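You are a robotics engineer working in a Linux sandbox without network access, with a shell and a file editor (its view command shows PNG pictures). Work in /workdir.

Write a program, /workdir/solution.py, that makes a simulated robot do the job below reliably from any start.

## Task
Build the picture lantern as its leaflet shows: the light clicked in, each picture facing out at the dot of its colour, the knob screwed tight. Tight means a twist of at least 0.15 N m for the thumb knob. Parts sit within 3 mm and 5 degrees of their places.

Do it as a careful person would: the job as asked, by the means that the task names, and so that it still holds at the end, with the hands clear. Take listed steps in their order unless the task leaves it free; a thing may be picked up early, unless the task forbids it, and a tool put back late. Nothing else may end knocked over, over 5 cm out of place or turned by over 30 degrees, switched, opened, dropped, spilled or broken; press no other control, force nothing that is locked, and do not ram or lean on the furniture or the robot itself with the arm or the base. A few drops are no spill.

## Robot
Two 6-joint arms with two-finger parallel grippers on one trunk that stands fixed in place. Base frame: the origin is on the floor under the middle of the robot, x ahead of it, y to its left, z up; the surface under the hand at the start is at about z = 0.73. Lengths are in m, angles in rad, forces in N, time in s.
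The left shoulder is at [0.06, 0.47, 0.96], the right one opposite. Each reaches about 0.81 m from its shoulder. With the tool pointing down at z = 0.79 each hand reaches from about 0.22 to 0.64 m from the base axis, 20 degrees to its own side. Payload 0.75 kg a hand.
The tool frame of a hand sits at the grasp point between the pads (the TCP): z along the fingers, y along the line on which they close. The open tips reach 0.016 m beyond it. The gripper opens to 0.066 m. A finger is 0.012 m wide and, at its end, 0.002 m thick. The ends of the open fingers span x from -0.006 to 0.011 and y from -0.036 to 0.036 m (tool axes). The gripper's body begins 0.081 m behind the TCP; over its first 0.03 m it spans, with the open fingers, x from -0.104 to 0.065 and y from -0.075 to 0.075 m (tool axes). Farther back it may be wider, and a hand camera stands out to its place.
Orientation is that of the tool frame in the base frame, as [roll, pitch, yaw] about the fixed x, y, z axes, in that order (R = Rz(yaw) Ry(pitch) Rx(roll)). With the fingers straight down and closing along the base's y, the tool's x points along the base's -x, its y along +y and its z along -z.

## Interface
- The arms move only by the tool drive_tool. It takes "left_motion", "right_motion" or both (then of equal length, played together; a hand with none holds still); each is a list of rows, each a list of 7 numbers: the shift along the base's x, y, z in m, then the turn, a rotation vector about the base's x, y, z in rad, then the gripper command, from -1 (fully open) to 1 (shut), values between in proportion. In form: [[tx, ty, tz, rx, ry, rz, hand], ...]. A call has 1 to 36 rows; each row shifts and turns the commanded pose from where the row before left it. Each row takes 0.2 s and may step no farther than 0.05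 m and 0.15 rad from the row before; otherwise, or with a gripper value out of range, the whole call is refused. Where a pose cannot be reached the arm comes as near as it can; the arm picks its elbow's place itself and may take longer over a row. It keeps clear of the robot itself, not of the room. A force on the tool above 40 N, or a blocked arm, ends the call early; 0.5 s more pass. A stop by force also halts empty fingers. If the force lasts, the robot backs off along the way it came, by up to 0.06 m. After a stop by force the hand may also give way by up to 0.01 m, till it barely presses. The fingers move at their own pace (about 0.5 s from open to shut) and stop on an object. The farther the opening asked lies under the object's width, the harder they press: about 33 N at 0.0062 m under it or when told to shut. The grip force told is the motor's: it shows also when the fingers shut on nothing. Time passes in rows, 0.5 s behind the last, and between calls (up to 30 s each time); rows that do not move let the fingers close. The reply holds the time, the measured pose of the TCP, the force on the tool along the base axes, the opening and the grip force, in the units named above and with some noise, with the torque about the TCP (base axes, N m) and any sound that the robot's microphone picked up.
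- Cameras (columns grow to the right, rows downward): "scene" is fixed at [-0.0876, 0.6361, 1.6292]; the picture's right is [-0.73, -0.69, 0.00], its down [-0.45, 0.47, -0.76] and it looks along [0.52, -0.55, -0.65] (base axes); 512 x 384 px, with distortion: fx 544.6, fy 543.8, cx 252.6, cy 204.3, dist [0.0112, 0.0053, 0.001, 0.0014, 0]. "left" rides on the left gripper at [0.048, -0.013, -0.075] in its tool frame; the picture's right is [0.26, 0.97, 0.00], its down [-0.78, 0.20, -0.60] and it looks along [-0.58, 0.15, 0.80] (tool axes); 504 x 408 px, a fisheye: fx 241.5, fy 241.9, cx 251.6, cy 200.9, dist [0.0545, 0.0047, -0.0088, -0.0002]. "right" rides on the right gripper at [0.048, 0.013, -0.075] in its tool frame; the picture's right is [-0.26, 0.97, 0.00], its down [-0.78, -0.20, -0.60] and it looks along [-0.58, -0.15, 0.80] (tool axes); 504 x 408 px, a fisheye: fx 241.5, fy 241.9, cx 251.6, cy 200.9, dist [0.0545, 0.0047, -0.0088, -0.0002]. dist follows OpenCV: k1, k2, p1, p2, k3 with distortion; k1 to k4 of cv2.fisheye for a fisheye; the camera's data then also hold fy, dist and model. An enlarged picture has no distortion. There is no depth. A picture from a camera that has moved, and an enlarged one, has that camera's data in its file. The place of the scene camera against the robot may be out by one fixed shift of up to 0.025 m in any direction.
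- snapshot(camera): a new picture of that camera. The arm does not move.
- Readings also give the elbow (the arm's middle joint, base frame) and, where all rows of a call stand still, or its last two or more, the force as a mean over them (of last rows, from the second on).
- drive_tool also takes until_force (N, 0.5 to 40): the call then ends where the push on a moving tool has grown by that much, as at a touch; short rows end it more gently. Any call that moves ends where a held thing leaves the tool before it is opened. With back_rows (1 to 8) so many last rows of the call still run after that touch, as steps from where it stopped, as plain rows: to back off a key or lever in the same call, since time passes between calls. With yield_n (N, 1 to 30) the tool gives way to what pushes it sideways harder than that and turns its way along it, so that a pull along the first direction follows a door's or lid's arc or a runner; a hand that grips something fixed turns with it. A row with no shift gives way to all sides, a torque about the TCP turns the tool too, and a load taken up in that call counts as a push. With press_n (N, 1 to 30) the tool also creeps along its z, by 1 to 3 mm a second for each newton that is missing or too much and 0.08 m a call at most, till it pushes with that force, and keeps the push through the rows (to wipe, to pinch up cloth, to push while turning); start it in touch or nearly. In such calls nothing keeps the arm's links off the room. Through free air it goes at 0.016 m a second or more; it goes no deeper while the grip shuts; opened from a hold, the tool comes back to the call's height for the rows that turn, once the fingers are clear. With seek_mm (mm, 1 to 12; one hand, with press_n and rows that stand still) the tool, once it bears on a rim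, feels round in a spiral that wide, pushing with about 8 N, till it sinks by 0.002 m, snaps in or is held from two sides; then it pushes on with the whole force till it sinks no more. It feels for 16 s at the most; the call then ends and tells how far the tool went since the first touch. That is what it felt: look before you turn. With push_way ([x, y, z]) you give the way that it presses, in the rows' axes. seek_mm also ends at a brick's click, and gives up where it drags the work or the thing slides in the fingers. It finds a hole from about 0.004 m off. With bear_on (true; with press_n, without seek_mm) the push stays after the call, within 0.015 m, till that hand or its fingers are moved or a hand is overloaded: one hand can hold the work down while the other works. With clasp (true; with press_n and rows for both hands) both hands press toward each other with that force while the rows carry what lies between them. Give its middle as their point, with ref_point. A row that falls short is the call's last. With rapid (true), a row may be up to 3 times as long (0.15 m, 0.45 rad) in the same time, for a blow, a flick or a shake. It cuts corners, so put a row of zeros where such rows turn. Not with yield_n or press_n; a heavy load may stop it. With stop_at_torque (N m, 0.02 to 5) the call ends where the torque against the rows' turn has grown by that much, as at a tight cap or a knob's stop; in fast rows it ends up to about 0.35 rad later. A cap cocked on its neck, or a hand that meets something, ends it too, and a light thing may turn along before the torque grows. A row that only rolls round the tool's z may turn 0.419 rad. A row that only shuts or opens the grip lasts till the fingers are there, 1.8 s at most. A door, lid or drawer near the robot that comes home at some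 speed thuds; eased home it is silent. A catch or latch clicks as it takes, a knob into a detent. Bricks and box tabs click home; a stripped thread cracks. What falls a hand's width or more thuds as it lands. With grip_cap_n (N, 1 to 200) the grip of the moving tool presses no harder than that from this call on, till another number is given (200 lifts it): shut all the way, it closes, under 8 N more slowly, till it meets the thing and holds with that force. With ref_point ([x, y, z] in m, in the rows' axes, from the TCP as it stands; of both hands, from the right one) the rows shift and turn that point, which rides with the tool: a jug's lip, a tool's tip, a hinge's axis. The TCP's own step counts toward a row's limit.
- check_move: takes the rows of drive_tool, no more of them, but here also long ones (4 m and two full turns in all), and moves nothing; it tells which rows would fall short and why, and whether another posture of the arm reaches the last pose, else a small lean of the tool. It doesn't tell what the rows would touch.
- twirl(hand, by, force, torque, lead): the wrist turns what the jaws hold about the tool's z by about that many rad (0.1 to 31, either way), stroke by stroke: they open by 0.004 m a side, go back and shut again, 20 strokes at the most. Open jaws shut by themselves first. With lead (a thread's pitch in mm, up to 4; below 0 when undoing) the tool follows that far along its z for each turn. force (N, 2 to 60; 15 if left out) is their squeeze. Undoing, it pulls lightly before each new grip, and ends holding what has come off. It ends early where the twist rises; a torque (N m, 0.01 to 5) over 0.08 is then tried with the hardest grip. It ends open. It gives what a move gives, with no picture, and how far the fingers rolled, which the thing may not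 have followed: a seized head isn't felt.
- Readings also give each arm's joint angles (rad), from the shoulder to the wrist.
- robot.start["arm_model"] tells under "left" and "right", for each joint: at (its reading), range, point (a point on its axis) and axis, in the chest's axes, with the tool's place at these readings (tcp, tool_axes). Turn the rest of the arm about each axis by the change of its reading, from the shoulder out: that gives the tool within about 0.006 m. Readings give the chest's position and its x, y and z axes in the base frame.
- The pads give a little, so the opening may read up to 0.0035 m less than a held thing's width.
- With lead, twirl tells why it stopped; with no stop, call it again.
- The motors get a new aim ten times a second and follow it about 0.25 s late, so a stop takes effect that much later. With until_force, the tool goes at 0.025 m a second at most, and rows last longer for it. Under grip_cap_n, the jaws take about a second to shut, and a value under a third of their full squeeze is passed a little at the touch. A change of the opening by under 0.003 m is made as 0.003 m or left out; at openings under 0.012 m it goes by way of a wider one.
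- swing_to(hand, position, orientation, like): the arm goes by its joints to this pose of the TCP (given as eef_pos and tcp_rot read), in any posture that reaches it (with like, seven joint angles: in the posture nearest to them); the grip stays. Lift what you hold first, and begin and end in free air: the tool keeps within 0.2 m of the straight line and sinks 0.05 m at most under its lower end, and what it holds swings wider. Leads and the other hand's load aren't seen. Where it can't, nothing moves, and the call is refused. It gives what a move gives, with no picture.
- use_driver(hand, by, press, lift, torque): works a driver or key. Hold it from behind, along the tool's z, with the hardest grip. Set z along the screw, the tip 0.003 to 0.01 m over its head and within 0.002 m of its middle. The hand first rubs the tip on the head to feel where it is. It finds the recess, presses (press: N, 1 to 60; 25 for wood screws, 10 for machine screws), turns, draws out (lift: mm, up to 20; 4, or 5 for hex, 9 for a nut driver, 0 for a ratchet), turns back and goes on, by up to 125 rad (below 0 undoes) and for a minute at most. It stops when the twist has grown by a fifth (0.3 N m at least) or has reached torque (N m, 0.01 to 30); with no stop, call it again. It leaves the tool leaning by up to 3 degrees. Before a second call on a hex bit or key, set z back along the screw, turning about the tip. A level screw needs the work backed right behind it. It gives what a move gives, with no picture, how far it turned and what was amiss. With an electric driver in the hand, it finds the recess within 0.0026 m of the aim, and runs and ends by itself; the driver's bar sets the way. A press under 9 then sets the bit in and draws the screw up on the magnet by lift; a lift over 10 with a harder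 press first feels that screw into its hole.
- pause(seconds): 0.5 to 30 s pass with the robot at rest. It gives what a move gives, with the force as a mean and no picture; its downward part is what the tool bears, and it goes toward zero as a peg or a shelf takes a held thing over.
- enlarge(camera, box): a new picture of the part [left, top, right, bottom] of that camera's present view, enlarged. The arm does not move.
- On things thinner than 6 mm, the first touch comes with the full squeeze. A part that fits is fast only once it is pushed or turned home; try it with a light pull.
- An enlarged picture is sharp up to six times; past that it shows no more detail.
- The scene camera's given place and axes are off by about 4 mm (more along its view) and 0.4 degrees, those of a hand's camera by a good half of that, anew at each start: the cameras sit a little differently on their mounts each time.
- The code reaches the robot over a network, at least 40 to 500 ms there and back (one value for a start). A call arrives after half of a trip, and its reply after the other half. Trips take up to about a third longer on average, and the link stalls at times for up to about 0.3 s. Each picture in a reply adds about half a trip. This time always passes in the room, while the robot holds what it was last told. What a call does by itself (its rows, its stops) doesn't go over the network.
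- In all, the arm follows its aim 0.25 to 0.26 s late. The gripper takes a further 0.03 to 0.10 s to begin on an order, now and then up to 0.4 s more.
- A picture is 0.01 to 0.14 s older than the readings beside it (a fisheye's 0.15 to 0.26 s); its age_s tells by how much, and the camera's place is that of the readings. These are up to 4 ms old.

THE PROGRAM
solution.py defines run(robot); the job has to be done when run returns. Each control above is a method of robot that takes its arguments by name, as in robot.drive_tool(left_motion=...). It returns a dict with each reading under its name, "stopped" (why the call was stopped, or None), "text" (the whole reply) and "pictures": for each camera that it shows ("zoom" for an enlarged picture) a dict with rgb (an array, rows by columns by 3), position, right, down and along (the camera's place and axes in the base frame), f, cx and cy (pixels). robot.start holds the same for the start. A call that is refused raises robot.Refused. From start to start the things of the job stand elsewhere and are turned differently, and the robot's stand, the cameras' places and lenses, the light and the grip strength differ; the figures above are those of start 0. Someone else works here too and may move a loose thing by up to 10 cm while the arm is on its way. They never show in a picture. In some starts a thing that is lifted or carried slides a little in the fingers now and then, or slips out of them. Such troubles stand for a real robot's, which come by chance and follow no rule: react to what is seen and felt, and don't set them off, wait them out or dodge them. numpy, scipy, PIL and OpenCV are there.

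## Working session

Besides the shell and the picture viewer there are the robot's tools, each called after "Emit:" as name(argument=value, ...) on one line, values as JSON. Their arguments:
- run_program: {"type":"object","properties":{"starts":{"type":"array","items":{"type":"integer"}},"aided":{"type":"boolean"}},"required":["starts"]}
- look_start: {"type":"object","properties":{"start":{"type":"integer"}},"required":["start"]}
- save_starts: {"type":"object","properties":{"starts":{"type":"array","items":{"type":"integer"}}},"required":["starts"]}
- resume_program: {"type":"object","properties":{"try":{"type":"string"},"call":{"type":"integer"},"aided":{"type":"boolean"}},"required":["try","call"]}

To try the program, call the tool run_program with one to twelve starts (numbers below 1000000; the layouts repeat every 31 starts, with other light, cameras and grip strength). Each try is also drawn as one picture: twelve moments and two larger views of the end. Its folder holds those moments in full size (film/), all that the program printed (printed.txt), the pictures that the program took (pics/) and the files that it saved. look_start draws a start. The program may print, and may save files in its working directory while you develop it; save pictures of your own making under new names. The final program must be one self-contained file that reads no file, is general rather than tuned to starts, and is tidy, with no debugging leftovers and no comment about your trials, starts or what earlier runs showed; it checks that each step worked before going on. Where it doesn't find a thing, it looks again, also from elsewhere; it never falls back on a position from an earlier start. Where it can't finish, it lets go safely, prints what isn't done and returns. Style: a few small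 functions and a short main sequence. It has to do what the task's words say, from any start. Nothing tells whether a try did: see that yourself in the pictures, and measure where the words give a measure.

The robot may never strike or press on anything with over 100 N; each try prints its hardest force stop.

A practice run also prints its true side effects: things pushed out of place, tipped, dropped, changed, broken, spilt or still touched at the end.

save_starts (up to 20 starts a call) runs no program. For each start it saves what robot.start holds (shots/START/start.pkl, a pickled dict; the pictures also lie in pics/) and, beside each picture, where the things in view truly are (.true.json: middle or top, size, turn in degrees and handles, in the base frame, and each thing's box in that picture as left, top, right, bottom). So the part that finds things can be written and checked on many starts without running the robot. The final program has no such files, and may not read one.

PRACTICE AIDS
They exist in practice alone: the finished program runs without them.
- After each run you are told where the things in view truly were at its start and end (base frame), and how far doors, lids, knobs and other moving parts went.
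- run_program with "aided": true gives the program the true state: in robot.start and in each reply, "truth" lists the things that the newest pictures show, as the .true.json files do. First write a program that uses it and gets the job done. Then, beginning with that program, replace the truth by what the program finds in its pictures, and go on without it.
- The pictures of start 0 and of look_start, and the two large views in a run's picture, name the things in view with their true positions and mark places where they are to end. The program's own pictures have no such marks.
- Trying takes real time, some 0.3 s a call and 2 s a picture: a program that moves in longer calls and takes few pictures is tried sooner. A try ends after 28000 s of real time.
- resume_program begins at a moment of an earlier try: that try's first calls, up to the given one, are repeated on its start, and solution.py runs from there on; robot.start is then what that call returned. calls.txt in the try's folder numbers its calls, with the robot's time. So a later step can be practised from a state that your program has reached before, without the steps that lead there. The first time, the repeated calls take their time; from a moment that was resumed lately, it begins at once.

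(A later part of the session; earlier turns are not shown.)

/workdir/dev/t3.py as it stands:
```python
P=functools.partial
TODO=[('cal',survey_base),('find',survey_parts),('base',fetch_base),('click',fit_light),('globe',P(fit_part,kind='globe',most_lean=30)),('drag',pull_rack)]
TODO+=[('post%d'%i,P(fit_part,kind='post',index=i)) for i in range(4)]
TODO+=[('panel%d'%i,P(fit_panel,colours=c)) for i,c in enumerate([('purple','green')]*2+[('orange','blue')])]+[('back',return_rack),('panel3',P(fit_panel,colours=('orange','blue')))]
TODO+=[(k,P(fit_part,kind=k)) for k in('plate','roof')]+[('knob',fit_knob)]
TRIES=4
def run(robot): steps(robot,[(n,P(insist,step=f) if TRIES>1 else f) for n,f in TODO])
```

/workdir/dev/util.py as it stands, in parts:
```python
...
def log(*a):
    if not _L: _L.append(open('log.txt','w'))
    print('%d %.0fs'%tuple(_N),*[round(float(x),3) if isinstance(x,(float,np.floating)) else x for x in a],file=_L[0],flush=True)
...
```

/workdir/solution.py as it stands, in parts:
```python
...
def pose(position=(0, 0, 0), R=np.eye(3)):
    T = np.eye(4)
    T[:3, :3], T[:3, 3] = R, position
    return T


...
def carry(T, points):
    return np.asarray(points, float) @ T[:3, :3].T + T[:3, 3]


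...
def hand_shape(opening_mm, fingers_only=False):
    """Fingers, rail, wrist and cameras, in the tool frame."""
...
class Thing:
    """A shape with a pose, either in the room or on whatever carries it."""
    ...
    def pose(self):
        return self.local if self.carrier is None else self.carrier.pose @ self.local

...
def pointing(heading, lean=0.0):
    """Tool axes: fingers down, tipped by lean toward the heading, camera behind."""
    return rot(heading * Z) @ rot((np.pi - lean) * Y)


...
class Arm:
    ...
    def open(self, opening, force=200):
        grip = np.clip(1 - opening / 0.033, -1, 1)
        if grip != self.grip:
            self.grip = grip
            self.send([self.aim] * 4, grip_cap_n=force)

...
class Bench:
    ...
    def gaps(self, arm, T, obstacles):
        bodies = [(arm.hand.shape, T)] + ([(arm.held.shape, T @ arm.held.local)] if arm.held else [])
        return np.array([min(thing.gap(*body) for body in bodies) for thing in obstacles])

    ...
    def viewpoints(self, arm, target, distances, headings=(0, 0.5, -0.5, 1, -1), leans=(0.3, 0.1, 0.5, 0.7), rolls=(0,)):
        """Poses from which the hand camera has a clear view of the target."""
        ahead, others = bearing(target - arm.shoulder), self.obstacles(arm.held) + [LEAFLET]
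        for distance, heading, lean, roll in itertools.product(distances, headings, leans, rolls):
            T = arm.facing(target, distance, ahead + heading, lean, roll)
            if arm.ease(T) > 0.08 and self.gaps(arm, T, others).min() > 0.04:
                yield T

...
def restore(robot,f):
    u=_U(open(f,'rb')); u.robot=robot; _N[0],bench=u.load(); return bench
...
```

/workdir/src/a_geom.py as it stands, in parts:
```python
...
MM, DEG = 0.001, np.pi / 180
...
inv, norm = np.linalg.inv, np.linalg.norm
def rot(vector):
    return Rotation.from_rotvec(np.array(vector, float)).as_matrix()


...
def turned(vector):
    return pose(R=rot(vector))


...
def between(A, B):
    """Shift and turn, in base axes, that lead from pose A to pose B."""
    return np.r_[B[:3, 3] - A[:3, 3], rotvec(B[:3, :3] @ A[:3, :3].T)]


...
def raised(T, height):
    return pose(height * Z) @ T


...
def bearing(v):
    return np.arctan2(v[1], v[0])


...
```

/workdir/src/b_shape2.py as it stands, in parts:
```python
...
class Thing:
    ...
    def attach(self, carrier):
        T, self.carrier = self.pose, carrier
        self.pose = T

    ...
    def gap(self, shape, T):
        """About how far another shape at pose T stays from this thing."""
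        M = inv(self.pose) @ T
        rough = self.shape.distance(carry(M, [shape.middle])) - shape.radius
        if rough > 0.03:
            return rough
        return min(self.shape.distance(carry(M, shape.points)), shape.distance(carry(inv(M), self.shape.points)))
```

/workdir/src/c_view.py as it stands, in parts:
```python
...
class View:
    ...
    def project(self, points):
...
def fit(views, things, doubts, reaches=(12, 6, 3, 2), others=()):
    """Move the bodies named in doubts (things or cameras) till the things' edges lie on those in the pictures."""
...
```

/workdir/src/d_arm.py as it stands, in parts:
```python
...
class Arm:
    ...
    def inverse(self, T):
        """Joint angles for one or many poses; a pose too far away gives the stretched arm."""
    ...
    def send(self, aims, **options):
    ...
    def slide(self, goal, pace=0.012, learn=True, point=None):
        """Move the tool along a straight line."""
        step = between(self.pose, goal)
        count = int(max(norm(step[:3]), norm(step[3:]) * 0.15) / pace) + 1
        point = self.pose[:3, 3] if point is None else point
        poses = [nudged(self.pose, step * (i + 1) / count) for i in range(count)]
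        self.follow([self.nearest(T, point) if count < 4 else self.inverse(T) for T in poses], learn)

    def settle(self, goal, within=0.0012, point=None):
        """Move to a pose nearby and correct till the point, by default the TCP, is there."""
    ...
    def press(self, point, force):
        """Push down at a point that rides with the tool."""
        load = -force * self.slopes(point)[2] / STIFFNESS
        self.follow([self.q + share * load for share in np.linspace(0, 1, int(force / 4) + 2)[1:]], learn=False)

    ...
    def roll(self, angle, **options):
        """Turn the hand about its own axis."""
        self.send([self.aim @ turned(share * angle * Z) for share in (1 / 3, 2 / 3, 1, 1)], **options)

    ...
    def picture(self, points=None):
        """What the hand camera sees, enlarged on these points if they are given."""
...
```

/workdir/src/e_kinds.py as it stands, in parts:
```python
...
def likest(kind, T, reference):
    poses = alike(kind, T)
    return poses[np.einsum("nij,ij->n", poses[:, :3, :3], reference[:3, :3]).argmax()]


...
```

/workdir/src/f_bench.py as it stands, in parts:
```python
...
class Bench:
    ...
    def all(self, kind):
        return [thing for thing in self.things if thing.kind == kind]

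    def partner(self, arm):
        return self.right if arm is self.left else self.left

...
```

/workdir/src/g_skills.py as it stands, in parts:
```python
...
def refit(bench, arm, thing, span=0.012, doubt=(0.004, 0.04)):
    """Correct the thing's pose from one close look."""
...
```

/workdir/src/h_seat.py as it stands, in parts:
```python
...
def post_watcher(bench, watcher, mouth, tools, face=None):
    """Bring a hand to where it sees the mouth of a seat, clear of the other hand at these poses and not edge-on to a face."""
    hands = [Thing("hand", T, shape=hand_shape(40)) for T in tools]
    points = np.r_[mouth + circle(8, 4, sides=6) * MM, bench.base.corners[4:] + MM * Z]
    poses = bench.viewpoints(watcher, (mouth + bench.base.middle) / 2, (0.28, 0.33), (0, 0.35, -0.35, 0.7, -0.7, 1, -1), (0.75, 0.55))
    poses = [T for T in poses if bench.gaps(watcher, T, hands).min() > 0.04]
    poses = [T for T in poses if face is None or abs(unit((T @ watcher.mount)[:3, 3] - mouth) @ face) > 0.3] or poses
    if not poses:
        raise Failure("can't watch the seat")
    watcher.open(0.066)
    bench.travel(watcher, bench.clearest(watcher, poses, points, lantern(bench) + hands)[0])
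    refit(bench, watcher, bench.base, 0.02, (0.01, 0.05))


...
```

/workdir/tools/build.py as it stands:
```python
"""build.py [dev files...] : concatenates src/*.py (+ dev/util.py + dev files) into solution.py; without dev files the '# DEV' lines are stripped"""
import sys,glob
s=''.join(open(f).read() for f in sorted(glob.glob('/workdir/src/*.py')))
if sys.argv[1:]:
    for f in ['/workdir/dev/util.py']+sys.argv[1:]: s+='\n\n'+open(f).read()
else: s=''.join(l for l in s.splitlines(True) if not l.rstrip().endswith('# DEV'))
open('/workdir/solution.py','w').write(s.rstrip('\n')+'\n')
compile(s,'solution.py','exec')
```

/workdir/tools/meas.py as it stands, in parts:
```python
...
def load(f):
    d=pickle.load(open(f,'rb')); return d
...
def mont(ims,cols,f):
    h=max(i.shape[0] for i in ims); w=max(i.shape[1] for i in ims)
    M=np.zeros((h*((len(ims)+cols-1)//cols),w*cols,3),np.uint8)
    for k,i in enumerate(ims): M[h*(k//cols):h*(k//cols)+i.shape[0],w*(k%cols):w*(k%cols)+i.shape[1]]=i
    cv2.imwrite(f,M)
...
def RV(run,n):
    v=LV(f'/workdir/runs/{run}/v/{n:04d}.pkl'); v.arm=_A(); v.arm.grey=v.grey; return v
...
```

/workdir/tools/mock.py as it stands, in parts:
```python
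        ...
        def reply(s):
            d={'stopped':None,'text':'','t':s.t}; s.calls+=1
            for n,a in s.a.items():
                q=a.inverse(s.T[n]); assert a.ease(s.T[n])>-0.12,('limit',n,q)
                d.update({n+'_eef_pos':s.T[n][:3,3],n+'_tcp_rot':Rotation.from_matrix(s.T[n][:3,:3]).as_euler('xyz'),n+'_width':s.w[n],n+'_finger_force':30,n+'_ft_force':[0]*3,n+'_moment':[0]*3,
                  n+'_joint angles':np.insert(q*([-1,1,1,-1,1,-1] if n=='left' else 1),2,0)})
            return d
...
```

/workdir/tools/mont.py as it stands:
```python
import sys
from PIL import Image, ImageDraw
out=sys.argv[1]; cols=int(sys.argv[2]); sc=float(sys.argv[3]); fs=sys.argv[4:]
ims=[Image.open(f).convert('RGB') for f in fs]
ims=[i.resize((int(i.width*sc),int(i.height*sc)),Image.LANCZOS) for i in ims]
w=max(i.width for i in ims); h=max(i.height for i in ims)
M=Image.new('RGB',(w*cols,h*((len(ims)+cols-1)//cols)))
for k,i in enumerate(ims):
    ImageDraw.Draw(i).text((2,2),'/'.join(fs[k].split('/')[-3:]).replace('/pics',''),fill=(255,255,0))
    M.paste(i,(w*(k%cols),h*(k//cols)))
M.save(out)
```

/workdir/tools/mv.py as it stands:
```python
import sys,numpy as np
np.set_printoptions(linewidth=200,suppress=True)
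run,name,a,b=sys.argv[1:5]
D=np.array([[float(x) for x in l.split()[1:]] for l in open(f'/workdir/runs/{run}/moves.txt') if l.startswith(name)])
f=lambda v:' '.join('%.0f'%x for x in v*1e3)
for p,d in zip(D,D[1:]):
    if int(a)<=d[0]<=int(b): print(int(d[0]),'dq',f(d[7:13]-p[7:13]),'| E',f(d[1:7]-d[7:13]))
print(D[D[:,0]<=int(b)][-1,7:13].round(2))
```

```bash
cd /workdir; cat > tmp/e2.py <<'E'
exec(open('/workdir/solution.py').read())
b=restore(None,'/workdir/runs/027_start15/ck_roof.pkl'); print(b.base.middle)
mouth=carry(b.base.pose,0.166*Z)
hands=[Thing('h',pose(mouth+0.01*Z,pointing(a)),shape=hand_shape(40)) for a in np.linspace(0,5.8,12)]
for w in b.arms:
  for tgt in ((mouth+b.base.middle)/2,mouth-0.03*Z):
    for d in (0.28,0.33,0.39):
        P=[(h,l,round(b.gaps(w,T,hands).min()*1e3)) for h in (0,.35,-.35,.7,-.7,1,-1,1.3,-1.3) for l in (0.55,0.75,0.95,1.15) for T in b.viewpoints(w,tgt,(d,),(h,),(l,))]
        print(w.name,d,[p for p in P if p[2]>25])
E
python3 tmp/e2.py
```

```text
[0.29 0.03 0.75]
left 0.28 [(0.35, 0.75, 30), (-0.35, 0.75, 29), (-0.35, 0.95, 37), (0.7, 0.75, 29), (0.7, 0.95, 38), (1, 0.75, 29), (1, 0.95, 38), (-1, 0.75, 29), (1.3, 0.75, 29), (1.3, 0.95, 33), (-1.3, 0.75, 29), (-1.3, 0.95, 33)]
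left 0.33 [(0, 0.55, 37), (0, 0.75, 39), (0.35, 0.55, 31), (0.35, 0.75, 33), (-0.35, 0.55, 34), (-0.35, 0.75, 37), (-0.35, 0.95, 33), (0.7, 0.55, 33), (0.7, 0.75, 38), (0.7, 0.95, 33), (-0.7, 0.55, 30), (-0.7, 0.75, 33), (-0.7, 0.95, 31), (-0.7, 1.15, 47), (1, 0.55, 34), (1, 0.75, 39), (1, 0.95, 35), (-1, 0.55, 35), (-1, 0.75, 39), (1.3, 0.55, 34), (1.3, 0.75, 32), (1.3, 0.95, 32), (-1.3, 0.55, 36), (-1.3, 0.75, 32)]
left 0.39 [(0, 0.55, 63), (0, 0.75, 33), (0.35, 0.55, 61), (0.35, 0.75, 33), (0.35, 0.95, 61), (-0.35, 0.55, 60), (-0.35, 0.75, 57), (-0.35, 0.95, 46), (0.7, 0.55, 60), (0.7, 0.75, 57), (0.7, 0.95, 44), (-0.7, 0.55, 61), (-0.7, 0.75, 32), (-0.7, 0.95, 60), (-0.7, 1.15, 85), (1, 0.55, 59), (1, 0.75, 39), (1, 0.95, 52), (-1, 0.55, 59), (-1, 0.75, 36), (-1, 0.95, 34), (-1, 1.15, 83), (1.3, 0.55, 57), (1.3, 0.75, 31), (1.3, 0.95, 63), (-1.3, 0.55, 55), (-1.3, 0.75, 32), (-1.3, 0.95, 70)]
left 0.28 [(0, 0.75, 32), (0.35, 0.75, 32), (0.35, 1.15, 47), (-0.35, 0.75, 28), (-0.35, 0.95, 37), (-0.35, 1.15, 38), (0.7, 0.75, 28), (0.7, 0.95, 37), (0.7, 1.15, 38), (-0.7, 0.75, 31), (-0.7, 0.95, 32), (1, 0.75, 29), (1, 0.95, 38), (1, 1.15, 34), (-1, 0.75, 32), (1.3, 0.75, 31), (1.3, 0.95, 32), (1.3, 1.15, 45), (-1.3, 0.75, 35), (-1.3, 0.95, 33)]
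left 0.33 [(0, 0.75, 59), (0.35, 0.75, 57), (0.35, 0.95, 31), (0.35, 1.15, 49), (-0.35, 0.75, 54), (-0.35, 0.95, 52), (-0.35, 1.15, 31), (0.7, 0.75, 53), (0.7, 0.95, 52), (0.7, 1.15, 38), (-0.7, 0.75, 57), (-0.7, 0.95, 31), (-0.7, 1.15, 47), (1, 0.75, 57), (1, 0.95, 35), (1, 1.15, 43), (-1, 0.75, 60), (-1, 0.95, 34), (-1, 1.15, 33), (1.3, 0.55, 26), (1.3, 0.75, 56), (1.3, 0.95, 31), (1.3, 1.15, 48), (-1.3, 0.55, 29), (-1.3, 0.75, 53), (-1.3, 0.95, 30), (-1.3, 1.15, 54)]
left 0.39 [(0, 0.55, 47), (0, 0.75, 33), (0, 0.95, 32), (0.35, 0.55, 41), (0.35, 0.75, 33), (0.35, 0.95, 56), (-0.35, 0.55, 37), (-0.35, 0.75, 43), (-0.35, 0.95, 46), (0.7, 0.55, 37), (0.7, 0.75, 31), (0.7, 0.95, 44), (-0.7, 0.55, 42), (-0.7, 0.75, 32), (-0.7, 0.95, 56), (-0.7, 1.15, 86), (1, 0.55, 32), (1, 0.75, 45), (1, 0.95, 41), (-1, 0.55, 47), (-1, 0.75, 36), (-1, 0.95, 32), (-1, 1.15, 72)]
right 0.28 [(-0.35, 0.75, 29), (-0.35, 0.95, 57), (0.7, 0.75, 29), (0.7, 1.15, 46), (1, 0.75, 29), (1, 0.95, 36), (1, 1.15, 33), (-1, 0.75, 29), (-1, 0.95, 35), (1.3, 0.75, 29), (1.3, 0.95, 31), (1.3, 1.15, 43)]
right 0.33 [(0, 0.55, 28), (0, 0.75, 36), (0.35, 0.55, 33), (0.35, 0.75, 34), (0.35, 0.95, 30), (-0.35, 0.55, 29), (-0.35, 0.75, 57), (0.7, 0.55, 29), (0.7, 0.75, 57), (0.7, 0.95, 35), (0.7, 1.15, 48), (-0.7, 0.55, 34), (-0.7, 0.75, 35), (-0.7, 0.95, 31), (1, 0.55, 27), (1, 0.75, 36), (1, 0.95, 33), (1, 1.15, 37), (-1, 0.55, 32), (-1, 0.75, 35), (-1, 0.95, 32), (1.3, 0.55, 28), (1.3, 0.75, 30), (-1.3, 0.55, 30), (-1.3, 0.75, 33), (-1.3, 0.95, 57)]
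right 0.39 [(0, 0.55, 54), (0, 0.75, 33), (0.35, 0.55, 57), (0.35, 0.75, 54), (0.35, 0.95, 42), (0.35, 1.15, 65), (-0.35, 0.55, 53), (-0.35, 0.75, 30), (-0.35, 0.95, 62), (0.7, 0.55, 52), (0.7, 0.75, 32), (0.7, 0.95, 60), (0.7, 1.15, 86), (-0.7, 0.55, 58), (-0.7, 0.75, 54), (-0.7, 0.95, 41), (1, 0.55, 52), (1, 0.75, 34), (1, 0.95, 33), (1, 1.15, 83), (-1, 0.55, 56), (-1, 0.75, 36), (-1, 0.95, 51)]
right 0.28 [(0.35, 0.75, 29), (0.35, 0.95, 35), (-0.35, 0.95, 49), (0.7, 0.95, 49), (0.7, 1.15, 47), (-0.7, 0.75, 29), (-0.7, 0.95, 35), (-0.7, 1.15, 35), (1, 0.95, 36), (1, 1.15, 34), (-1, 0.75, 30), (-1, 0.95, 34), (-1, 1.15, 33), (1.3, 0.95, 31), (1.3, 1.15, 44), (-1.3, 0.75, 26), (-1.3, 0.95, 33), (-1.3, 1.15, 42)]
right 0.33 [(0, 0.75, 52), (0.35, 0.75, 56), (0.35, 0.95, 49), (0.35, 1.15, 42), (-0.35, 0.75, 52), (-0.35, 0.95, 34), (-0.35, 1.15, 49), (0.7, 0.75, 51), (0.7, 0.95, 35), (0.7, 1.15, 48), (-0.7, 0.75, 56), (-0.7, 0.95, 49), (-0.7, 1.15, 38), (1, 0.75, 53), (1, 0.95, 30), (1, 1.15, 60), (-1, 0.75, 53), (-1, 0.95, 32), (-1, 1.15, 42), (1.3, 0.95, 30)]
right 0.39 [(0, 0.55, 45), (0, 0.75, 33), (0.35, 0.55, 34), (0.35, 0.75, 42), (0.35, 0.95, 42), (-0.35, 0.55, 39), (-0.35, 0.75, 31), (-0.35, 0.95, 55), (0.7, 0.55, 40), (0.7, 0.75, 32), (0.7, 0.95, 54), (0.7, 1.15, 87), (-0.7, 0.55, 34), (-0.7, 0.75, 42), (-0.7, 0.95, 41), (1, 0.55, 46), (1, 0.75, 35), (1, 0.95, 71), (1, 1.15, 72), (-1, 0.55, 30), (-1, 0.75, 42), (-1, 0.95, 40)]
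```

```bash
cd /workdir; sed -i 's/if rough > 0.03:/if rough > 0.045:/' src/b_shape2.py; sed -i 's/(0.28, 0.33), (0, 0.35/(0.28, 0.33, 0.39), (0, 0.35/' src/h_seat.py; python3 tools/build.py dev/t3.py dev/t5.py; python3 tools/mock.py 15
```

```text
start 15: done
   calls 529 pics 172 t 1004 cpu 6
```

Emit:
resume_program(try="027_start15", call=575)

```text
start 15: the program ran to its end; ended at 1277 s after 157 calls; force stops 0; side effects: none; picture: runs/028_start15/film.png
truly, at the start (base frame, m): lantern base middle [0.59, 0.029, 0.743], turned -82.0 degrees; corner post middle [0.501, 0.371, 0.79], turned -95.0 degrees; corner post middle [0.496, 0.311, 0.79], turned -95.0 degrees; corner post middle [0.491, 0.252, 0.79], turned -95.0 degrees; corner post middle [0.487, 0.192, 0.79], turned -95.0 degrees; blue picture panel middle [0.641, 0.33, 0.779], turned -95.0 degrees; orange picture panel middle [0.569, 0.336, 0.779], turned -95.0 degrees; green picture panel middle [0.559, 0.216, 0.779], turned -95.0 degrees; purple picture panel middle [0.631, 0.21, 0.779], turned -95.0 degrees; light globe middle [0.423, -0.035, 0.751], turned 161.0 degrees; ceiling plate middle [0.556, -0.176, 0.772], turned 141.0 degrees; lantern roof middle [0.611, -0.362, 0.764], turned -149.0 degrees; light module middle [0.49, -0.335, 0.752], turned 180.0 degrees; thumb knob middle [0.422, -0.235, 0.739], turned 12.0 degrees; lantern roof board middle [0.56, -0.245, 0.738], turned -90.0 degrees; lantern wall board middle [0.564, 0.276, 0.738], turned -95.0 degrees
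truly, at the end (base frame, m): lantern base middle [0.299, 0.031, 0.743], turned -82.0 degrees; corner post middle [0.351, -0.008, 0.799], turned -172.0 degrees; corner post middle [0.26, -0.021, 0.799], turned -172.0 degrees; corner post middle [0.247, 0.07, 0.799], turned -172.0 degrees; corner post middle [0.338, 0.083, 0.799], turned -172.0 degrees; blue picture panel middle [0.601, 0.374, 0.779], turned -100.0 degrees; orange picture panel middle [0.53, 0.387, 0.779], turned -100.0 degrees; green picture panel middle [0.509, 0.269, 0.779], turned -100.0 degrees; purple picture panel middle [0.581, 0.256, 0.779], turned -100.0 degrees; light globe middle [0.299, 0.03, 0.791], turned 123.0 degrees; ceiling plate middle [0.3, 0.032, 0.871], turned -172.0 degrees; lantern roof middle [0.299, 0.031, 0.871], turned 8.0 degrees; light module middle [0.299, 0.031, 0.761], turned -134.0 degrees; thumb knob middle [0.3, 0.032, 0.905], turned -18.0 degrees; lantern wall board middle [0.519, 0.328, 0.738], turned -100.0 degrees; lantern roof board middle [0.56, -0.245, 0.738], turned -90.0 degrees
resume (1.2000000000000455, -27, '027_start15', 'roof')
done
```

```bash
cd /workdir; cat > tools/kl.sh <<'E'
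grep -v "^ \|^$\|inspect\|refit\|at grip\|observe\|enter\|sink" /workdir/runs/$1/log.txt | awk -v c=${2:-0} '$1+0>=c' | sed -E 's/ +/ /g; s/\[ /[/g; s/ \]/]/g; s/ [0-9]+s / /; /tight |stroke|stopped|slip5|pressed/!s/([0-9]\.[0-9])[0-9]+([] ])/\1\2/g' | cut -c1-150 | head -100
E
bash tools/kl.sh 028_start15
```

```text
582 plan knob right 0.5 1.6 0.449
595 shut 25.4 32.3 [0.6 0.0 -0.6 2. 8.6 -2.0]
609 align [-2.3 3.1 -2.1 -1.6 1.8 1.0] change [1.0 0.4 0.7 -3.5 1.9 -0.7]
612 align [0.4 -0.4 2.6 -3.2 3.1 1.7] change [0.1 0.2 0.1 -3.5 0.1 -0.]
621 on stud [0.4 -0.6 7.8 3.3 11.1 -4.0]
621 CHECKPOINT knob 621
626 open [5.4 3.3 6.5 202.6 -227.7 8.6] tool [4.4 0.1 19.5] base turned 0.292
630 at [-2.7 -1.4 -9.6 -18.7 6.7 1.0] [-0.0 -0.2 0.0] 10 [-2.4 -5.6 4.3] 45.2 0.0
634 STOPPED stopped in row 4 (right hand): the torque grew by the amount asked; the commanded pose is now the measured one
634 stopped 0.432 [0.02 -0.06 -0.02] 13 [-0.8 -1.4 -0.4] 28.1 2.1
639 open [2.6 0.5 7.0 209.6 -230.9 -5.6] tool [-9.1 -2.1 22.7] base turned -4.439
643 at [0.3 1.1 -0.2 9.5 1.9 0.4] [-0.0 -0.0 0.0] -17 [3.5 11.6 0.5] 45.6 0.0
647 slip5 [0.06 0.02 0.06] -13 [-3.3 -8. 1.4] 25.7 3.5
648 slip5 [0.05 0.04 0.03] -8 [-3.4 -7.3 1.5] 25.7 4.2
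649 slip5 [-0.04 0.02 0.08] -14 [-3.1 -4.8 3.] 25.7 3.5
650 slip5 [0.07 0.06 0.08] -10 [-3.1 -5. 1.9] 25.7 3.8
652 slipped [3.5 0.1 5.9 214.9 -221.7 8.4] tool [0.7 -1.9 21.7] base turned -16.466
657 open [1.4 0.1 7.0 214.8 -231.7 -4.1] tool [-1.7 -0.9 15.] base turned 14.132
660 at [-0.3 0.0 0.8 -1.3 -1.0 2.4] [0.0 -0.0 -0.0] -18 [-4.1 -8.7 -0.9] 44.9 0.0
663 pressed [0.11 -0.15 -0.04] -15 [-3.9 -8.1 3.9] 26.5 32.0
665 tight 38 [-0.15 0.19 0.07] -13
667 tight 76 [-0.14 0.17 0.06] -11
669 tight 115 [-0.04 0.11 0.07] -10
671 tight 156 [-0.12 0.25 0.08] -11
673 tight 192 [-0.13 0.21 0.07] -8
675 tight 237 [-0.17 0.24 0.09] -12
677 tight 274 [0.11 -0.06 0.09] -9
679 tight 322 [0. 0.09 0.08] -17
681 tight 356 [-0.06 0.18 -0.01] -11
683 tight 400 [-0.17 0.23 0.05] -15
685 tight 439 [0.1 0.24 0.1] -14
687 tight 475 [0. 0.17 0.05] -11
690 tightened [3.1 1.7 6.0 208.8 -227.0 -8.2] tool [1.4 -0.1 25.9] base turned -12.12
695 open [2.1 1.3 7.0 209.1 -236.2 4.4] tool [-1.0 -0.3 14.8] base turned 4.863
698 at [-0.1 -0.4 -0.1 -0.7 5.5 2.9] [0.0 -0.0 -0.0] -15 [-4.6 -9.2 -1.] 45.2 0.0
701 pressed [-0.08 -0.11 -0.01] -12 [0. 4.1 22.8] 25.7 32.2
703 tight 32 [0.14 -0.15 0.08] -3
705 tight 69 [-0.03 -0.05 0.05] 0
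707 tight 114 [-0.04 0.08 0.05] -6
709 tight 150 [0.04 -0.2 0.08] -1
711 tight 195 [0.14 -0.08 0.11] -7
713 tight 235 [0.08 -0.1 0.07] -7
715 tight 278 [0.09 0.06 0.09] -10
717 tight 319 [-0.16 0.01 0.08] -10
719 tight 358 [0.09 0.05 0.05] -10
721 tight 398 [-0.12 0.05 0.1] -10
723 tight 435 [0.08 0.04 0.06] -7
725 tight 477 [-0.13 0.1 0.03] -9
728 tightened [1.3 0.7 5.9 308.7 -216.2 -6.6] tool [-0.4 -1.1 19.0] base turned -0.402
731 end [1.1 0.2 6.7 307.7 -210.3 -6.5] tool [-1.2 -1.7 18.3] base turned 0.978
732 CHECKPOINT exp 732
```

```bash
cd /workdir; python3 - <<'E'
exec(open('tools/meas.py').read())
ims=[]
for n in (620,625,730):
    a=RV('028_start15',n).rgb[...,::-1].astype(np.uint8); b=RV('028_start15',n+1).rgb[...,::-1].astype(np.uint8)
    d=load(glob.glob('runs/028_start15/o/%04d_observe*.pkl'%(n+1))[0]); v=RV('028_start15',n+1); v.pose=d['views'][1][1]
    u=v.project(d['things'][0][1][:3,3]).astype(int); c=b[max(u[1]-60,0):u[1]+60,max(u[0]-60,0):u[0]+60]
    ims+=[cv2.resize(a,(360,360)),cv2.resize(c,None,fx=3,fy=3,interpolation=cv2.INTER_CUBIC)]
mont(ims[::2]+ims[1::2],3,'tmp/m.png')
E
```

```text
(no output)
```

View /workdir/tmp/m.png

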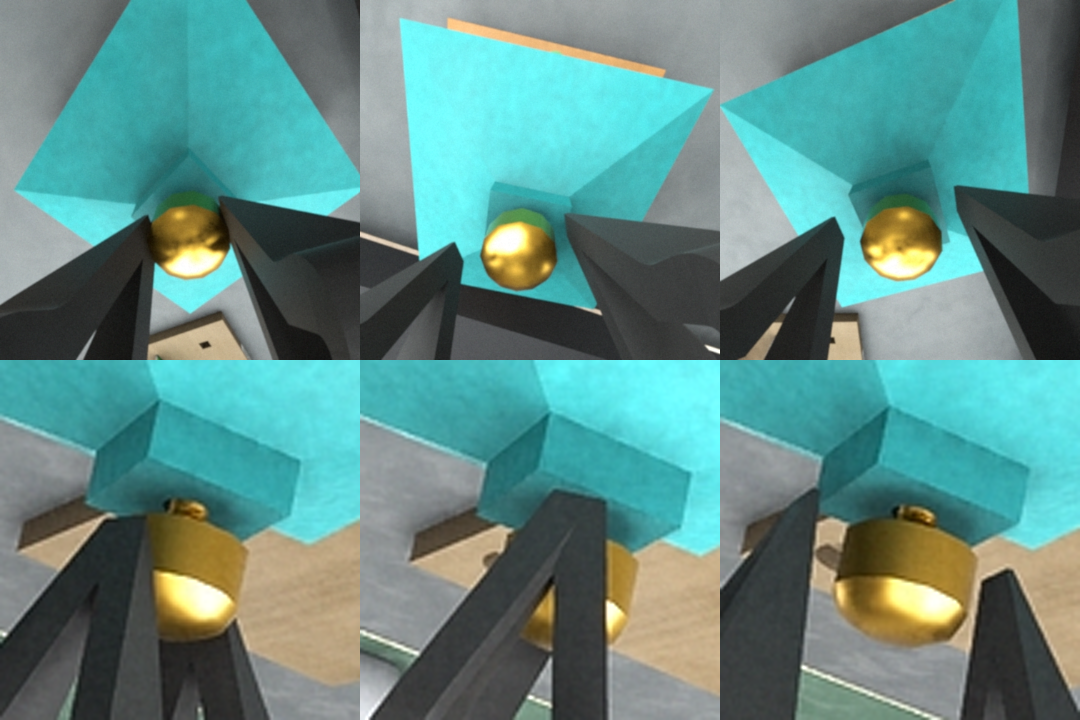

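```bash
cd /workdir; cat > dev/t5.py <<'E'
def exp_knob(bench):
    arm,place,mouth=bench.knob; knob=arm.held; roof,=bench.all('roof'); w=bench.partner(arm)
    lag=lambda:round(float(arm.inverse(arm.aim)[5]-arm.inverse(arm.read)[5])*1e3)
    M=lambda:(arm.reply[arm.name+'_moment'][2],lag(),round(arm.width*1e3,1),arm.reply[arm.name+'_finger_force'])
    def look(tag):
        far=w.picture(np.r_[knob.corners,bench.base.corners]); far.blockers.append(arm.hand); far.pose=bench.mismatch@far.pose
        b=Thing('base',bench.base.pose); r=Thing('roof',roof.pose); k=Thing('knob',knob.pose); O=[t for t in bench.things if t.kind in('post','panel')]+[b,r,k]
        fit([far],[b],{b:(0.003,0.03)},(20,12,6,3,2),O); fit([far],[r],{r:(0.003,0.03)},(20,12,6,3,2),O); L=[]
        for h in (0,3,6,9):
            k.pose=r.pose@pose((34+h)*MM*Z); fit([far],[k],{k:(0.0005,0.0005,0.003,.005,.005,.005)},(6,3,2),O); L.append((round(k.quality,2),round((inv(r.pose)@k.pose)[2,3]*1e3-34,1)))
        log(tag,'h',*max(L),'base yaw',bearing(b.pose[:3,0])/DEG,'roof on base',between(np.eye(4),likest('roof',inv(b.pose)@r.pose,np.eye(4)))*1e3)
    def regrip(force,start=-2.6):
        arm.open(0.045); arm.roll(start-0.1-arm.q[5]); arm.roll(0.1)
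        roof.attach(None); knob.attach(roof); arm.held=None; refit(bench,arm,roof,0.006); look('open')
        G=likest('knob',roof.pose,arm.pose@turned(np.pi*X))@pose(0.054*Z,rot(np.pi*X))
        arm.settle(G,0.001); log('at',between(G,arm.pose)[:3]*1e3,*M()); arm.open(0,force); arm.send([arm.aim]*3)
    q=arm.q[5]; arm.open(0,8); arm.press(arm.pose[:3,3],2); arm.roll(2.6-q)
    for k in range(9):
        regrip(8); arm.press(arm.pose[:3,3],2); q=arm.q[5]
        try: arm.roll(2.6-q,stop_at_torque=0.1); log('stroke',arm.q[5]-q,*M(),carry(inv(roof.pose),arm.pose[:3,3])*1e3)
        except Failure: log('stopped',arm.q[5]-q,*M()); break
    regrip(8,-1.0); arm.press(arm.pose[:3,3],2); q=arm.q[5]
    for k in range(6): arm.roll(0.05); log('slip5',round((arm.q[5]-q)*1e3),*M())
    look('slipped')
    for F,T in ((2,0.3),(10,0.35),(14,0.7)):
        regrip(200,-1.0); arm.press(arm.pose[:3,3],F); log('pressed',*M()); q=arm.q[5]; L=[]
        for k in range(20):
            arm.roll(0.02); m=M(); L.append('%d:%.2f/%d'%((arm.q[5]-q)*1e3,*m[:2]))
            if 'heard' in arm.reply['text']: log(arm.reply['text'].split('heard')[1])
            if m[0]>T: break
        log('tight ',*L[:10]); log('tight ',*L[10:]); look('tightened')
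    arm.open(0.045); look('end'); arm.slide(raised(arm.pose,0.05))
TODO=[t for t in TODO if not t[0].startswith(('panel','back'))]+[('exp',exp_knob)]
E
python3 tools/build.py dev/t3.py dev/t5.py; python3 tools/mock.py 15
```

```text
start 15: done
   calls 525 pics 169 t 1012 cpu 5
```

Emit:
resume_program(try="027_start15", call=575)

```text
start 15: the program ran to its end; ended at 1140 s after 60 calls; force stops 0; side effects: none; picture: runs/029_start15/film.png
truly, at the start (base frame, m): lantern base middle [0.59, 0.029, 0.743], turned -82.0 degrees; corner post middle [0.501, 0.371, 0.79], turned -95.0 degrees; corner post middle [0.496, 0.311, 0.79], turned -95.0 degrees; corner post middle [0.491, 0.252, 0.79], turned -95.0 degrees; corner post middle [0.487, 0.192, 0.79], turned -95.0 degrees; blue picture panel middle [0.641, 0.33, 0.779], turned -95.0 degrees; orange picture panel middle [0.569, 0.336, 0.779], turned -95.0 degrees; green picture panel middle [0.559, 0.216, 0.779], turned -95.0 degrees; purple picture panel middle [0.631, 0.21, 0.779], turned -95.0 degrees; light globe middle [0.423, -0.035, 0.751], turned 161.0 degrees; ceiling plate middle [0.556, -0.176, 0.772], turned 141.0 degrees; lantern roof middle [0.611, -0.362, 0.764], turned -149.0 degrees; light module middle [0.49, -0.335, 0.752], turned 180.0 degrees; thumb knob middle [0.422, -0.235, 0.739], turned 12.0 degrees; lantern roof board middle [0.56, -0.245, 0.738], turned -90.0 degrees; lantern wall board middle [0.564, 0.276, 0.738], turned -95.0 degrees
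truly, at the end (base frame, m): lantern base middle [0.299, 0.031, 0.743], turned -82.0 degrees; corner post middle [0.359, -0.01, 0.802], turned -171.0 degrees; corner post middle [0.255, -0.023, 0.801], turned -172.0 degrees; corner post middle [0.246, 0.07, 0.799], turned -172.0 degrees; corner post middle [0.337, 0.083, 0.799], turned -172.0 degrees; blue picture panel middle [0.601, 0.374, 0.779], turned -100.0 degrees; orange picture panel middle [0.53, 0.387, 0.779], turned -100.0 degrees; green picture panel middle [0.509, 0.269, 0.779], turned -100.0 degrees; purple picture panel middle [0.581, 0.256, 0.779], turned -100.0 degrees; light globe middle [0.298, 0.031, 0.791], turned 131.0 degrees; ceiling plate middle [0.318, -0.013, 0.819], turned 155.0 degrees; lantern roof middle [0.318, -0.013, 0.819], turned -18.0 degrees; light module middle [0.299, 0.031, 0.761], turned -134.0 degrees; thumb knob middle [0.344, -0.027, 0.835], turned -117.0 degrees; lantern wall board middle [0.519, 0.328, 0.738], turned -100.0 degrees; lantern roof board middle [0.56, -0.245, 0.738], turned -90.0 degrees
resume (1.2000000000000455, -27, '027_start15', 'roof')
trying again: the roof isn't where it was
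FAILED in exp AttributeError("'NoneType' object has no attribute 'attach'")
```

```bash
cd /workdir; bash tools/kl.sh 029_start15
```

```text
582 plan knob right 0.5 1.1 0.449
593 shut 25.7 31.9 [1.0 0.6 -0.0 -3.4 0.7 -1.5]
607 align [-2.6 2.0 -2.2 4.7 1.0 -3.7] change [-0.0 0.6 0.2 -0.4 2.9 0.5]
617 on stud [0.4 0.7 7.5 -3.4 -12.1 -5.6]
617 CHECKPOINT knob 617
624 RETRY the roof isn't where it was
635 Traceback (most recent call last):
AttributeError: 'NoneType' object has no attribute 'attach'
```

```bash
cd /workdir; awk '$1>=615 && $1<=625' runs/029_start15/calls.txt | tr '\n' ';'; echo; python3 tools/mv.py 029_start15 right 612 624; awk '$1=="right" && $2>=614 && $2<=624 {print $2,$15,$16,$17,"|",$18,$19,$20,"|",$21,$22}' runs/029_start15/moves.txt; ls runs/029_start15/film; python3 tools/mont.py tmp/m.png 3 1 runs/029_start15/o/0617_obs*.png runs/029_start15/film/11*.png
```

```text
615 1081.6 s drive_tool;616 1082.0 s enlarge;617 1082.6 s enlarge;618 1084.6 s drive_tool;619 1090.2 s drive_tool;620 1092.5 s drive_tool;621 1100.7 s drive_tool;622 1102.4 s drive_tool;623 1104.2 s drive_tool;624 1104.6 s snapshot;625 1106.2 s drive_tool;
612 dq -1 -1 12 1 -9 -1 | E -21 -76 77 58 -73 -28
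613 dq 0 0 0 -1 -5 -1 | E -22 -75 84 57 -77 -27
614 dq 0 -2 7 -4 -7 1 | E -22 -72 83 60 -78 -27
615 dq -0 1 -0 0 -3 -0 | E -22 -72 90 59 -82 -27
618 dq -0 -6 14 -1 -15 0 | E -22 -34 83 61 -68 -27
619 dq -44 -19 46 125 -47 2616 | E 22 -16 37 -65 -22 44
620 dq -0 -2 4 -1 -4 2 | E 22 -14 33 -63 -18 42
621 dq 25 -27 122 -54 -117 -4790 | E -3 14 -88 -10 99 -398
622 dq -9 -3 2 25 15 -416 | E 7 16 -90 -35 83 18
623 dq 0 0 -5 -7 -4 91 | E 7 16 -85 -28 87 27
[ 1.12  0.72  1.03  0.06  1.31 -2.57]
614 3.0 8.5 2.1 | -0.04 0.25 0.05 | 0.0254 31.7
615 3.6 9.4 2.6 | -0.04 0.28 0.02 | 0.0254 32.4
618 3.5 5.7 12.8 | -0.07 0.31 0.01 | 0.0254 32.2
619 2.4 0.3 10.1 | 0.16 -0.41 0.05 | 0.0257 32.1
620 1.1 2.2 0.2 | -0.07 -0.02 -0.02 | 0.0445 0.0
621 3.7 9.0 -0.7 | -0.07 -0.02 -0.03 | 0.0445 0.0
622 -0.5 -1.8 -2.2 | 0.03 -0.02 -0.05 | 0.0445 0.1
623 1.4 4.0 -0.6 | -0.03 0.09 0.02 | 0.0445 0.1
00_1013s.png
01_1013s.png
02_1067s.png
03_1067s.png
04_1067s.png
05_1067s.png
06_1125s.png
07_1125s.png
08_1125s.png
09_1125s.png
10_1140s.png
11_1140s.png
```

View /workdir/tmp/m.png

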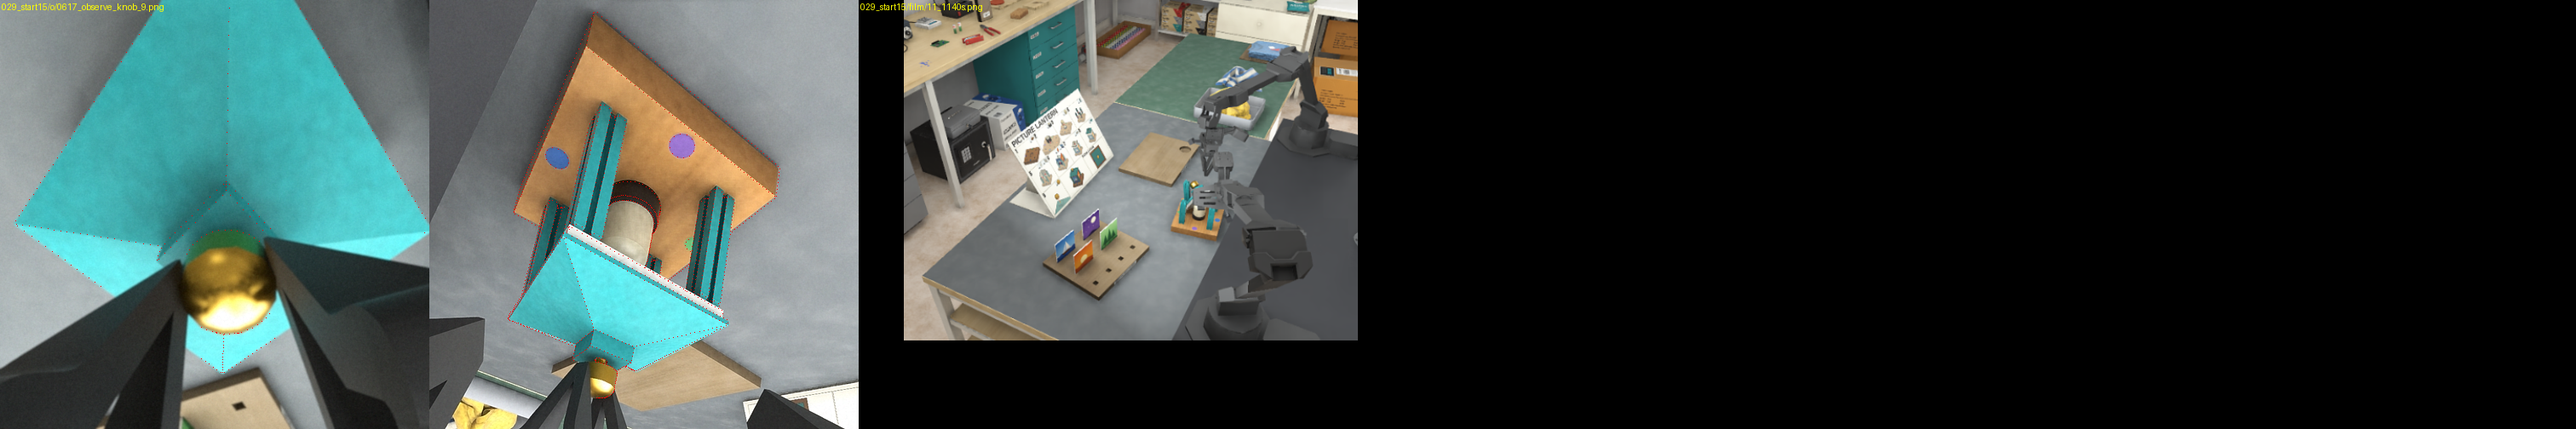

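```bash
cd /workdir; python3 tools/mv.py 029_start15 right 570 606 | head -22; echo; python3 tools/mv.py 028_start15 right 570 606 | awk 'NR%4==0'; python3 tools/mv.py 026_start15 right 1000 1016; grep -c . runs/029_start15/calls.txt; sed -n 576,590p runs/029_start15/calls.txt | tr '\n' ';'
```

```text
577 dq -900 -572 1403 896 -931 433 | E -38 14 -23 56 70 -76
578 dq -33 157 -37 215 -9 -249 | E -38 32 -27 19 80 -49
580 dq 462 36 -296 -1337 303 2809 | E -14 -35 46 10 -101 -17
581 dq 50 -25 37 -89 -44 245 | E -6 -52 50 -27 -106 22
583 dq 0 -2 -1 -2 -3 8 | E -6 -50 51 -25 -103 14
584 dq -98 165 -175 192 124 -871 | E -32 -23 24 63 -68 -66
585 dq -42 34 -66 110 -17 -276 | E -37 -13 15 83 -52 -89
586 dq -2 13 -14 43 16 -43 | E -39 -16 19 85 -52 -91
588 dq -4 68 25 -1 -93 0 | E -36 -13 34 87 -57 -90
590 dq -0 39 12 -1 -59 9 | E -24 -12 24 90 -43 -94
591 dq 4 0 -13 10 16 -14 | E -24 -12 12 90 -44 -96
592 dq 1 23 -4 -4 -13 5 | E -25 -14 16 87 -50 -91
593 dq 0 1 -3 -3 1 4 | E -25 -16 19 90 -52 -95
594 dq 1 -45 -3 -5 51 7 | E -26 -42 20 92 -52 -97
595 dq 3 -47 -6 3 48 -7 | E -29 -41 26 90 -57 -98
600 dq 446 213 -917 22 702 -41 | E -19 -56 74 60 -72 -31
601 dq 107 51 -120 -30 63 52 | E -25 -68 96 59 -85 -20
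605 dq -0 -23 98 -7 -66 1 | E -21 -82 80 55 -72 -26
[ 1.15  0.79  0.8  -0.03  1.55 -0.06]

581 dq 58 -15 31 -102 -42 258 | E -5 -50 49 -23 -100 21
586 dq -0 17 -23 35 21 -46 | E -36 -20 25 77 -62 -76
592 dq -1 -7 -12 6 16 -6 | E -34 -44 22 93 -55 -102
596 dq 0 -46 -4 -3 51 5 | E -34 -41 19 87 -50 -88
[ 1.13  0.82  0.7  -0.01  1.61 -0.06]
1007 dq -770 -274 980 939 -591 -1243 | E 10 -8 -42 -107 25 111
1008 dq -113 -3 99 86 -46 -138 | E 7 -9 -38 -114 17 119
1010 dq 517 1 -210 -1586 85 3111 | E -24 -11 -22 107 -7 -105
1011 dq 6 5 -1 -47 -3 186 | E -29 -17 -5 95 -30 -101
1013 dq -0 1 -1 -3 -4 6 | E -29 -18 -4 99 -26 -107
1014 dq -150 187 -195 397 126 -998 | E -27 9 -45 69 50 -70
1015 dq -25 33 -82 185 87 -324 | E -22 17 -56 46 69 -44
1016 dq 1 8 -10 -18 39 11 | E -9 17 -57 42 68 -32
[0.57 0.51 1.72 0.01 0.92 0.  ]
635
576 1016.2 s drive_tool;577 1021.0 s drive_tool;578 1022.7 s drive_tool;579 1023.1 s enlarge;580 1029.0 s drive_tool;581 1030.8 s drive_tool;582 1031.2 s enlarge;583 1033.8 s drive_tool;584 1036.8 s drive_tool;585 1038.5 s drive_tool;586 1039.8 s drive_tool;587 1040.2 s enlarge;588 1042.1 s drive_tool;589 1042.5 s enlarge;590 1044.4 s drive_tool;
```

```bash
cd /workdir; python3 - <<'E'
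import numpy as np
np.set_printoptions(precision=3,suppress=True,linewidth=200)
for run,lo,hi in (('027_start15',572,578),('029_start15',0,577),('024_start15',1002,1008),('026_start15',0,1007)):
    for l in open(f'runs/{run}/moves.txt'):
        p=l.split()
        if p[0]=='right' and lo<=int(p[1])<=hi: d=np.array(p[2:14],float); print(run[:3],p[1],d[:6],d[6:])
E
head -3 runs/029_start15/calls.txt; ls runs/029_start15; sed -n 468,473p runs/029_start15/calls.txt | tr '\n' ';'; sed -n 468,473p runs/027_start15/calls.txt | tr '\n' ';'; sed -n 572,577p runs/027_start15/calls.txt | tr '\n' ';';sed -n 572,577p runs/029_start15/calls.txt | tr '\n' ';'
```

```text
027 572 [ 1.147  0.733  0.879 -0.045  1.447 -2.133] [ 1.147  0.78   0.853 -0.045  1.479 -2.135]
027 573 [ 1.148  0.732  0.748 -0.045  1.58  -2.134] [ 1.145  0.778  0.704 -0.043  1.621 -2.138]
027 576 [ 1.148  0.732  0.748 -0.045  1.58  -2.134] [ 1.146  0.777  0.714 -0.044  1.606 -2.139]
027 577 [ 0.304  0.28   2.131  0.927  0.64  -1.955] [ 0.31   0.296  2.133  0.921  0.65  -1.954]
027 578 [ 0.21   0.261  2.222  1.037  0.573 -1.94 ] [ 0.221  0.276  2.227  1.027  0.576 -1.932]
029 576 [ 1.148  0.732  0.748 -0.045  1.58  -2.134] [ 1.149  0.699  0.883 -0.042  1.457 -2.136]
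029 577 [ 0.211  0.14   2.263  0.909  0.596 -1.78 ] [ 0.249  0.127  2.286  0.853  0.526 -1.703]
024 1002 [ 1.116  0.611  1.091  0.061  1.232 -0.6  ] [ 1.112  0.654  1.095  0.067  1.243 -0.613]
024 1003 [ 1.1    0.568  1.034  0.06   1.333 -0.597] [ 1.101  0.612  1.04   0.066  1.34  -0.61 ]
024 1006 [ 1.1    0.568  1.034  0.06   1.333 -0.597] [ 1.101  0.605  1.04   0.061  1.333 -0.607]
024 1007 [ 0.326  0.273  2.083  0.908  0.665 -1.765] [ 0.33   0.295  2.077  0.884  0.68  -1.746]
024 1008 [ 0.213  0.256  2.228  1.055  0.568 -1.958] [ 0.218  0.272  2.222  1.023  0.578 -1.928]
026 1006 [ 1.1    0.568  1.034  0.06   1.333 -0.597] [ 1.102  0.555  1.138  0.059  1.229 -0.609]
026 1007 [ 0.342  0.272  2.076  0.891  0.663 -1.742] [ 0.332  0.281  2.118  0.997  0.638 -1.853]
1 2.4 s drive_tool
2 4.2 s drive_tool
3 4.7 s enlarge
calls.txt
ck.txt
ck_knob.pkl
droop.txt
film
film.png
log.txt
moves.txt
o
pics
printed.txt
solution.py
v
468 827.5 s drive_tool;469 827.8 s enlarge;470 828.5 s enlarge;471 832.7 s drive_tool;472 834.4 s drive_tool;473 834.8 s enlarge;468 827.5 s drive_tool;469 827.8 s enlarge;470 828.5 s enlarge;471 832.7 s drive_tool;472 834.4 s drive_tool;473 834.8 s enlarge;572 1011.0 s drive_tool;573 1012.9 s drive_tool;574 1013.4 s enlarge;575 1014.2 s enlarge;576 1017.0 s drive_tool;577 1021.9 s drive_tool;572 1011.0 s drive_tool;573 1012.9 s drive_tool;574 1013.4 s enlarge;575 1014.1 s enlarge;576 1016.2 s drive_tool;577 1021.0 s drive_tool;
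```

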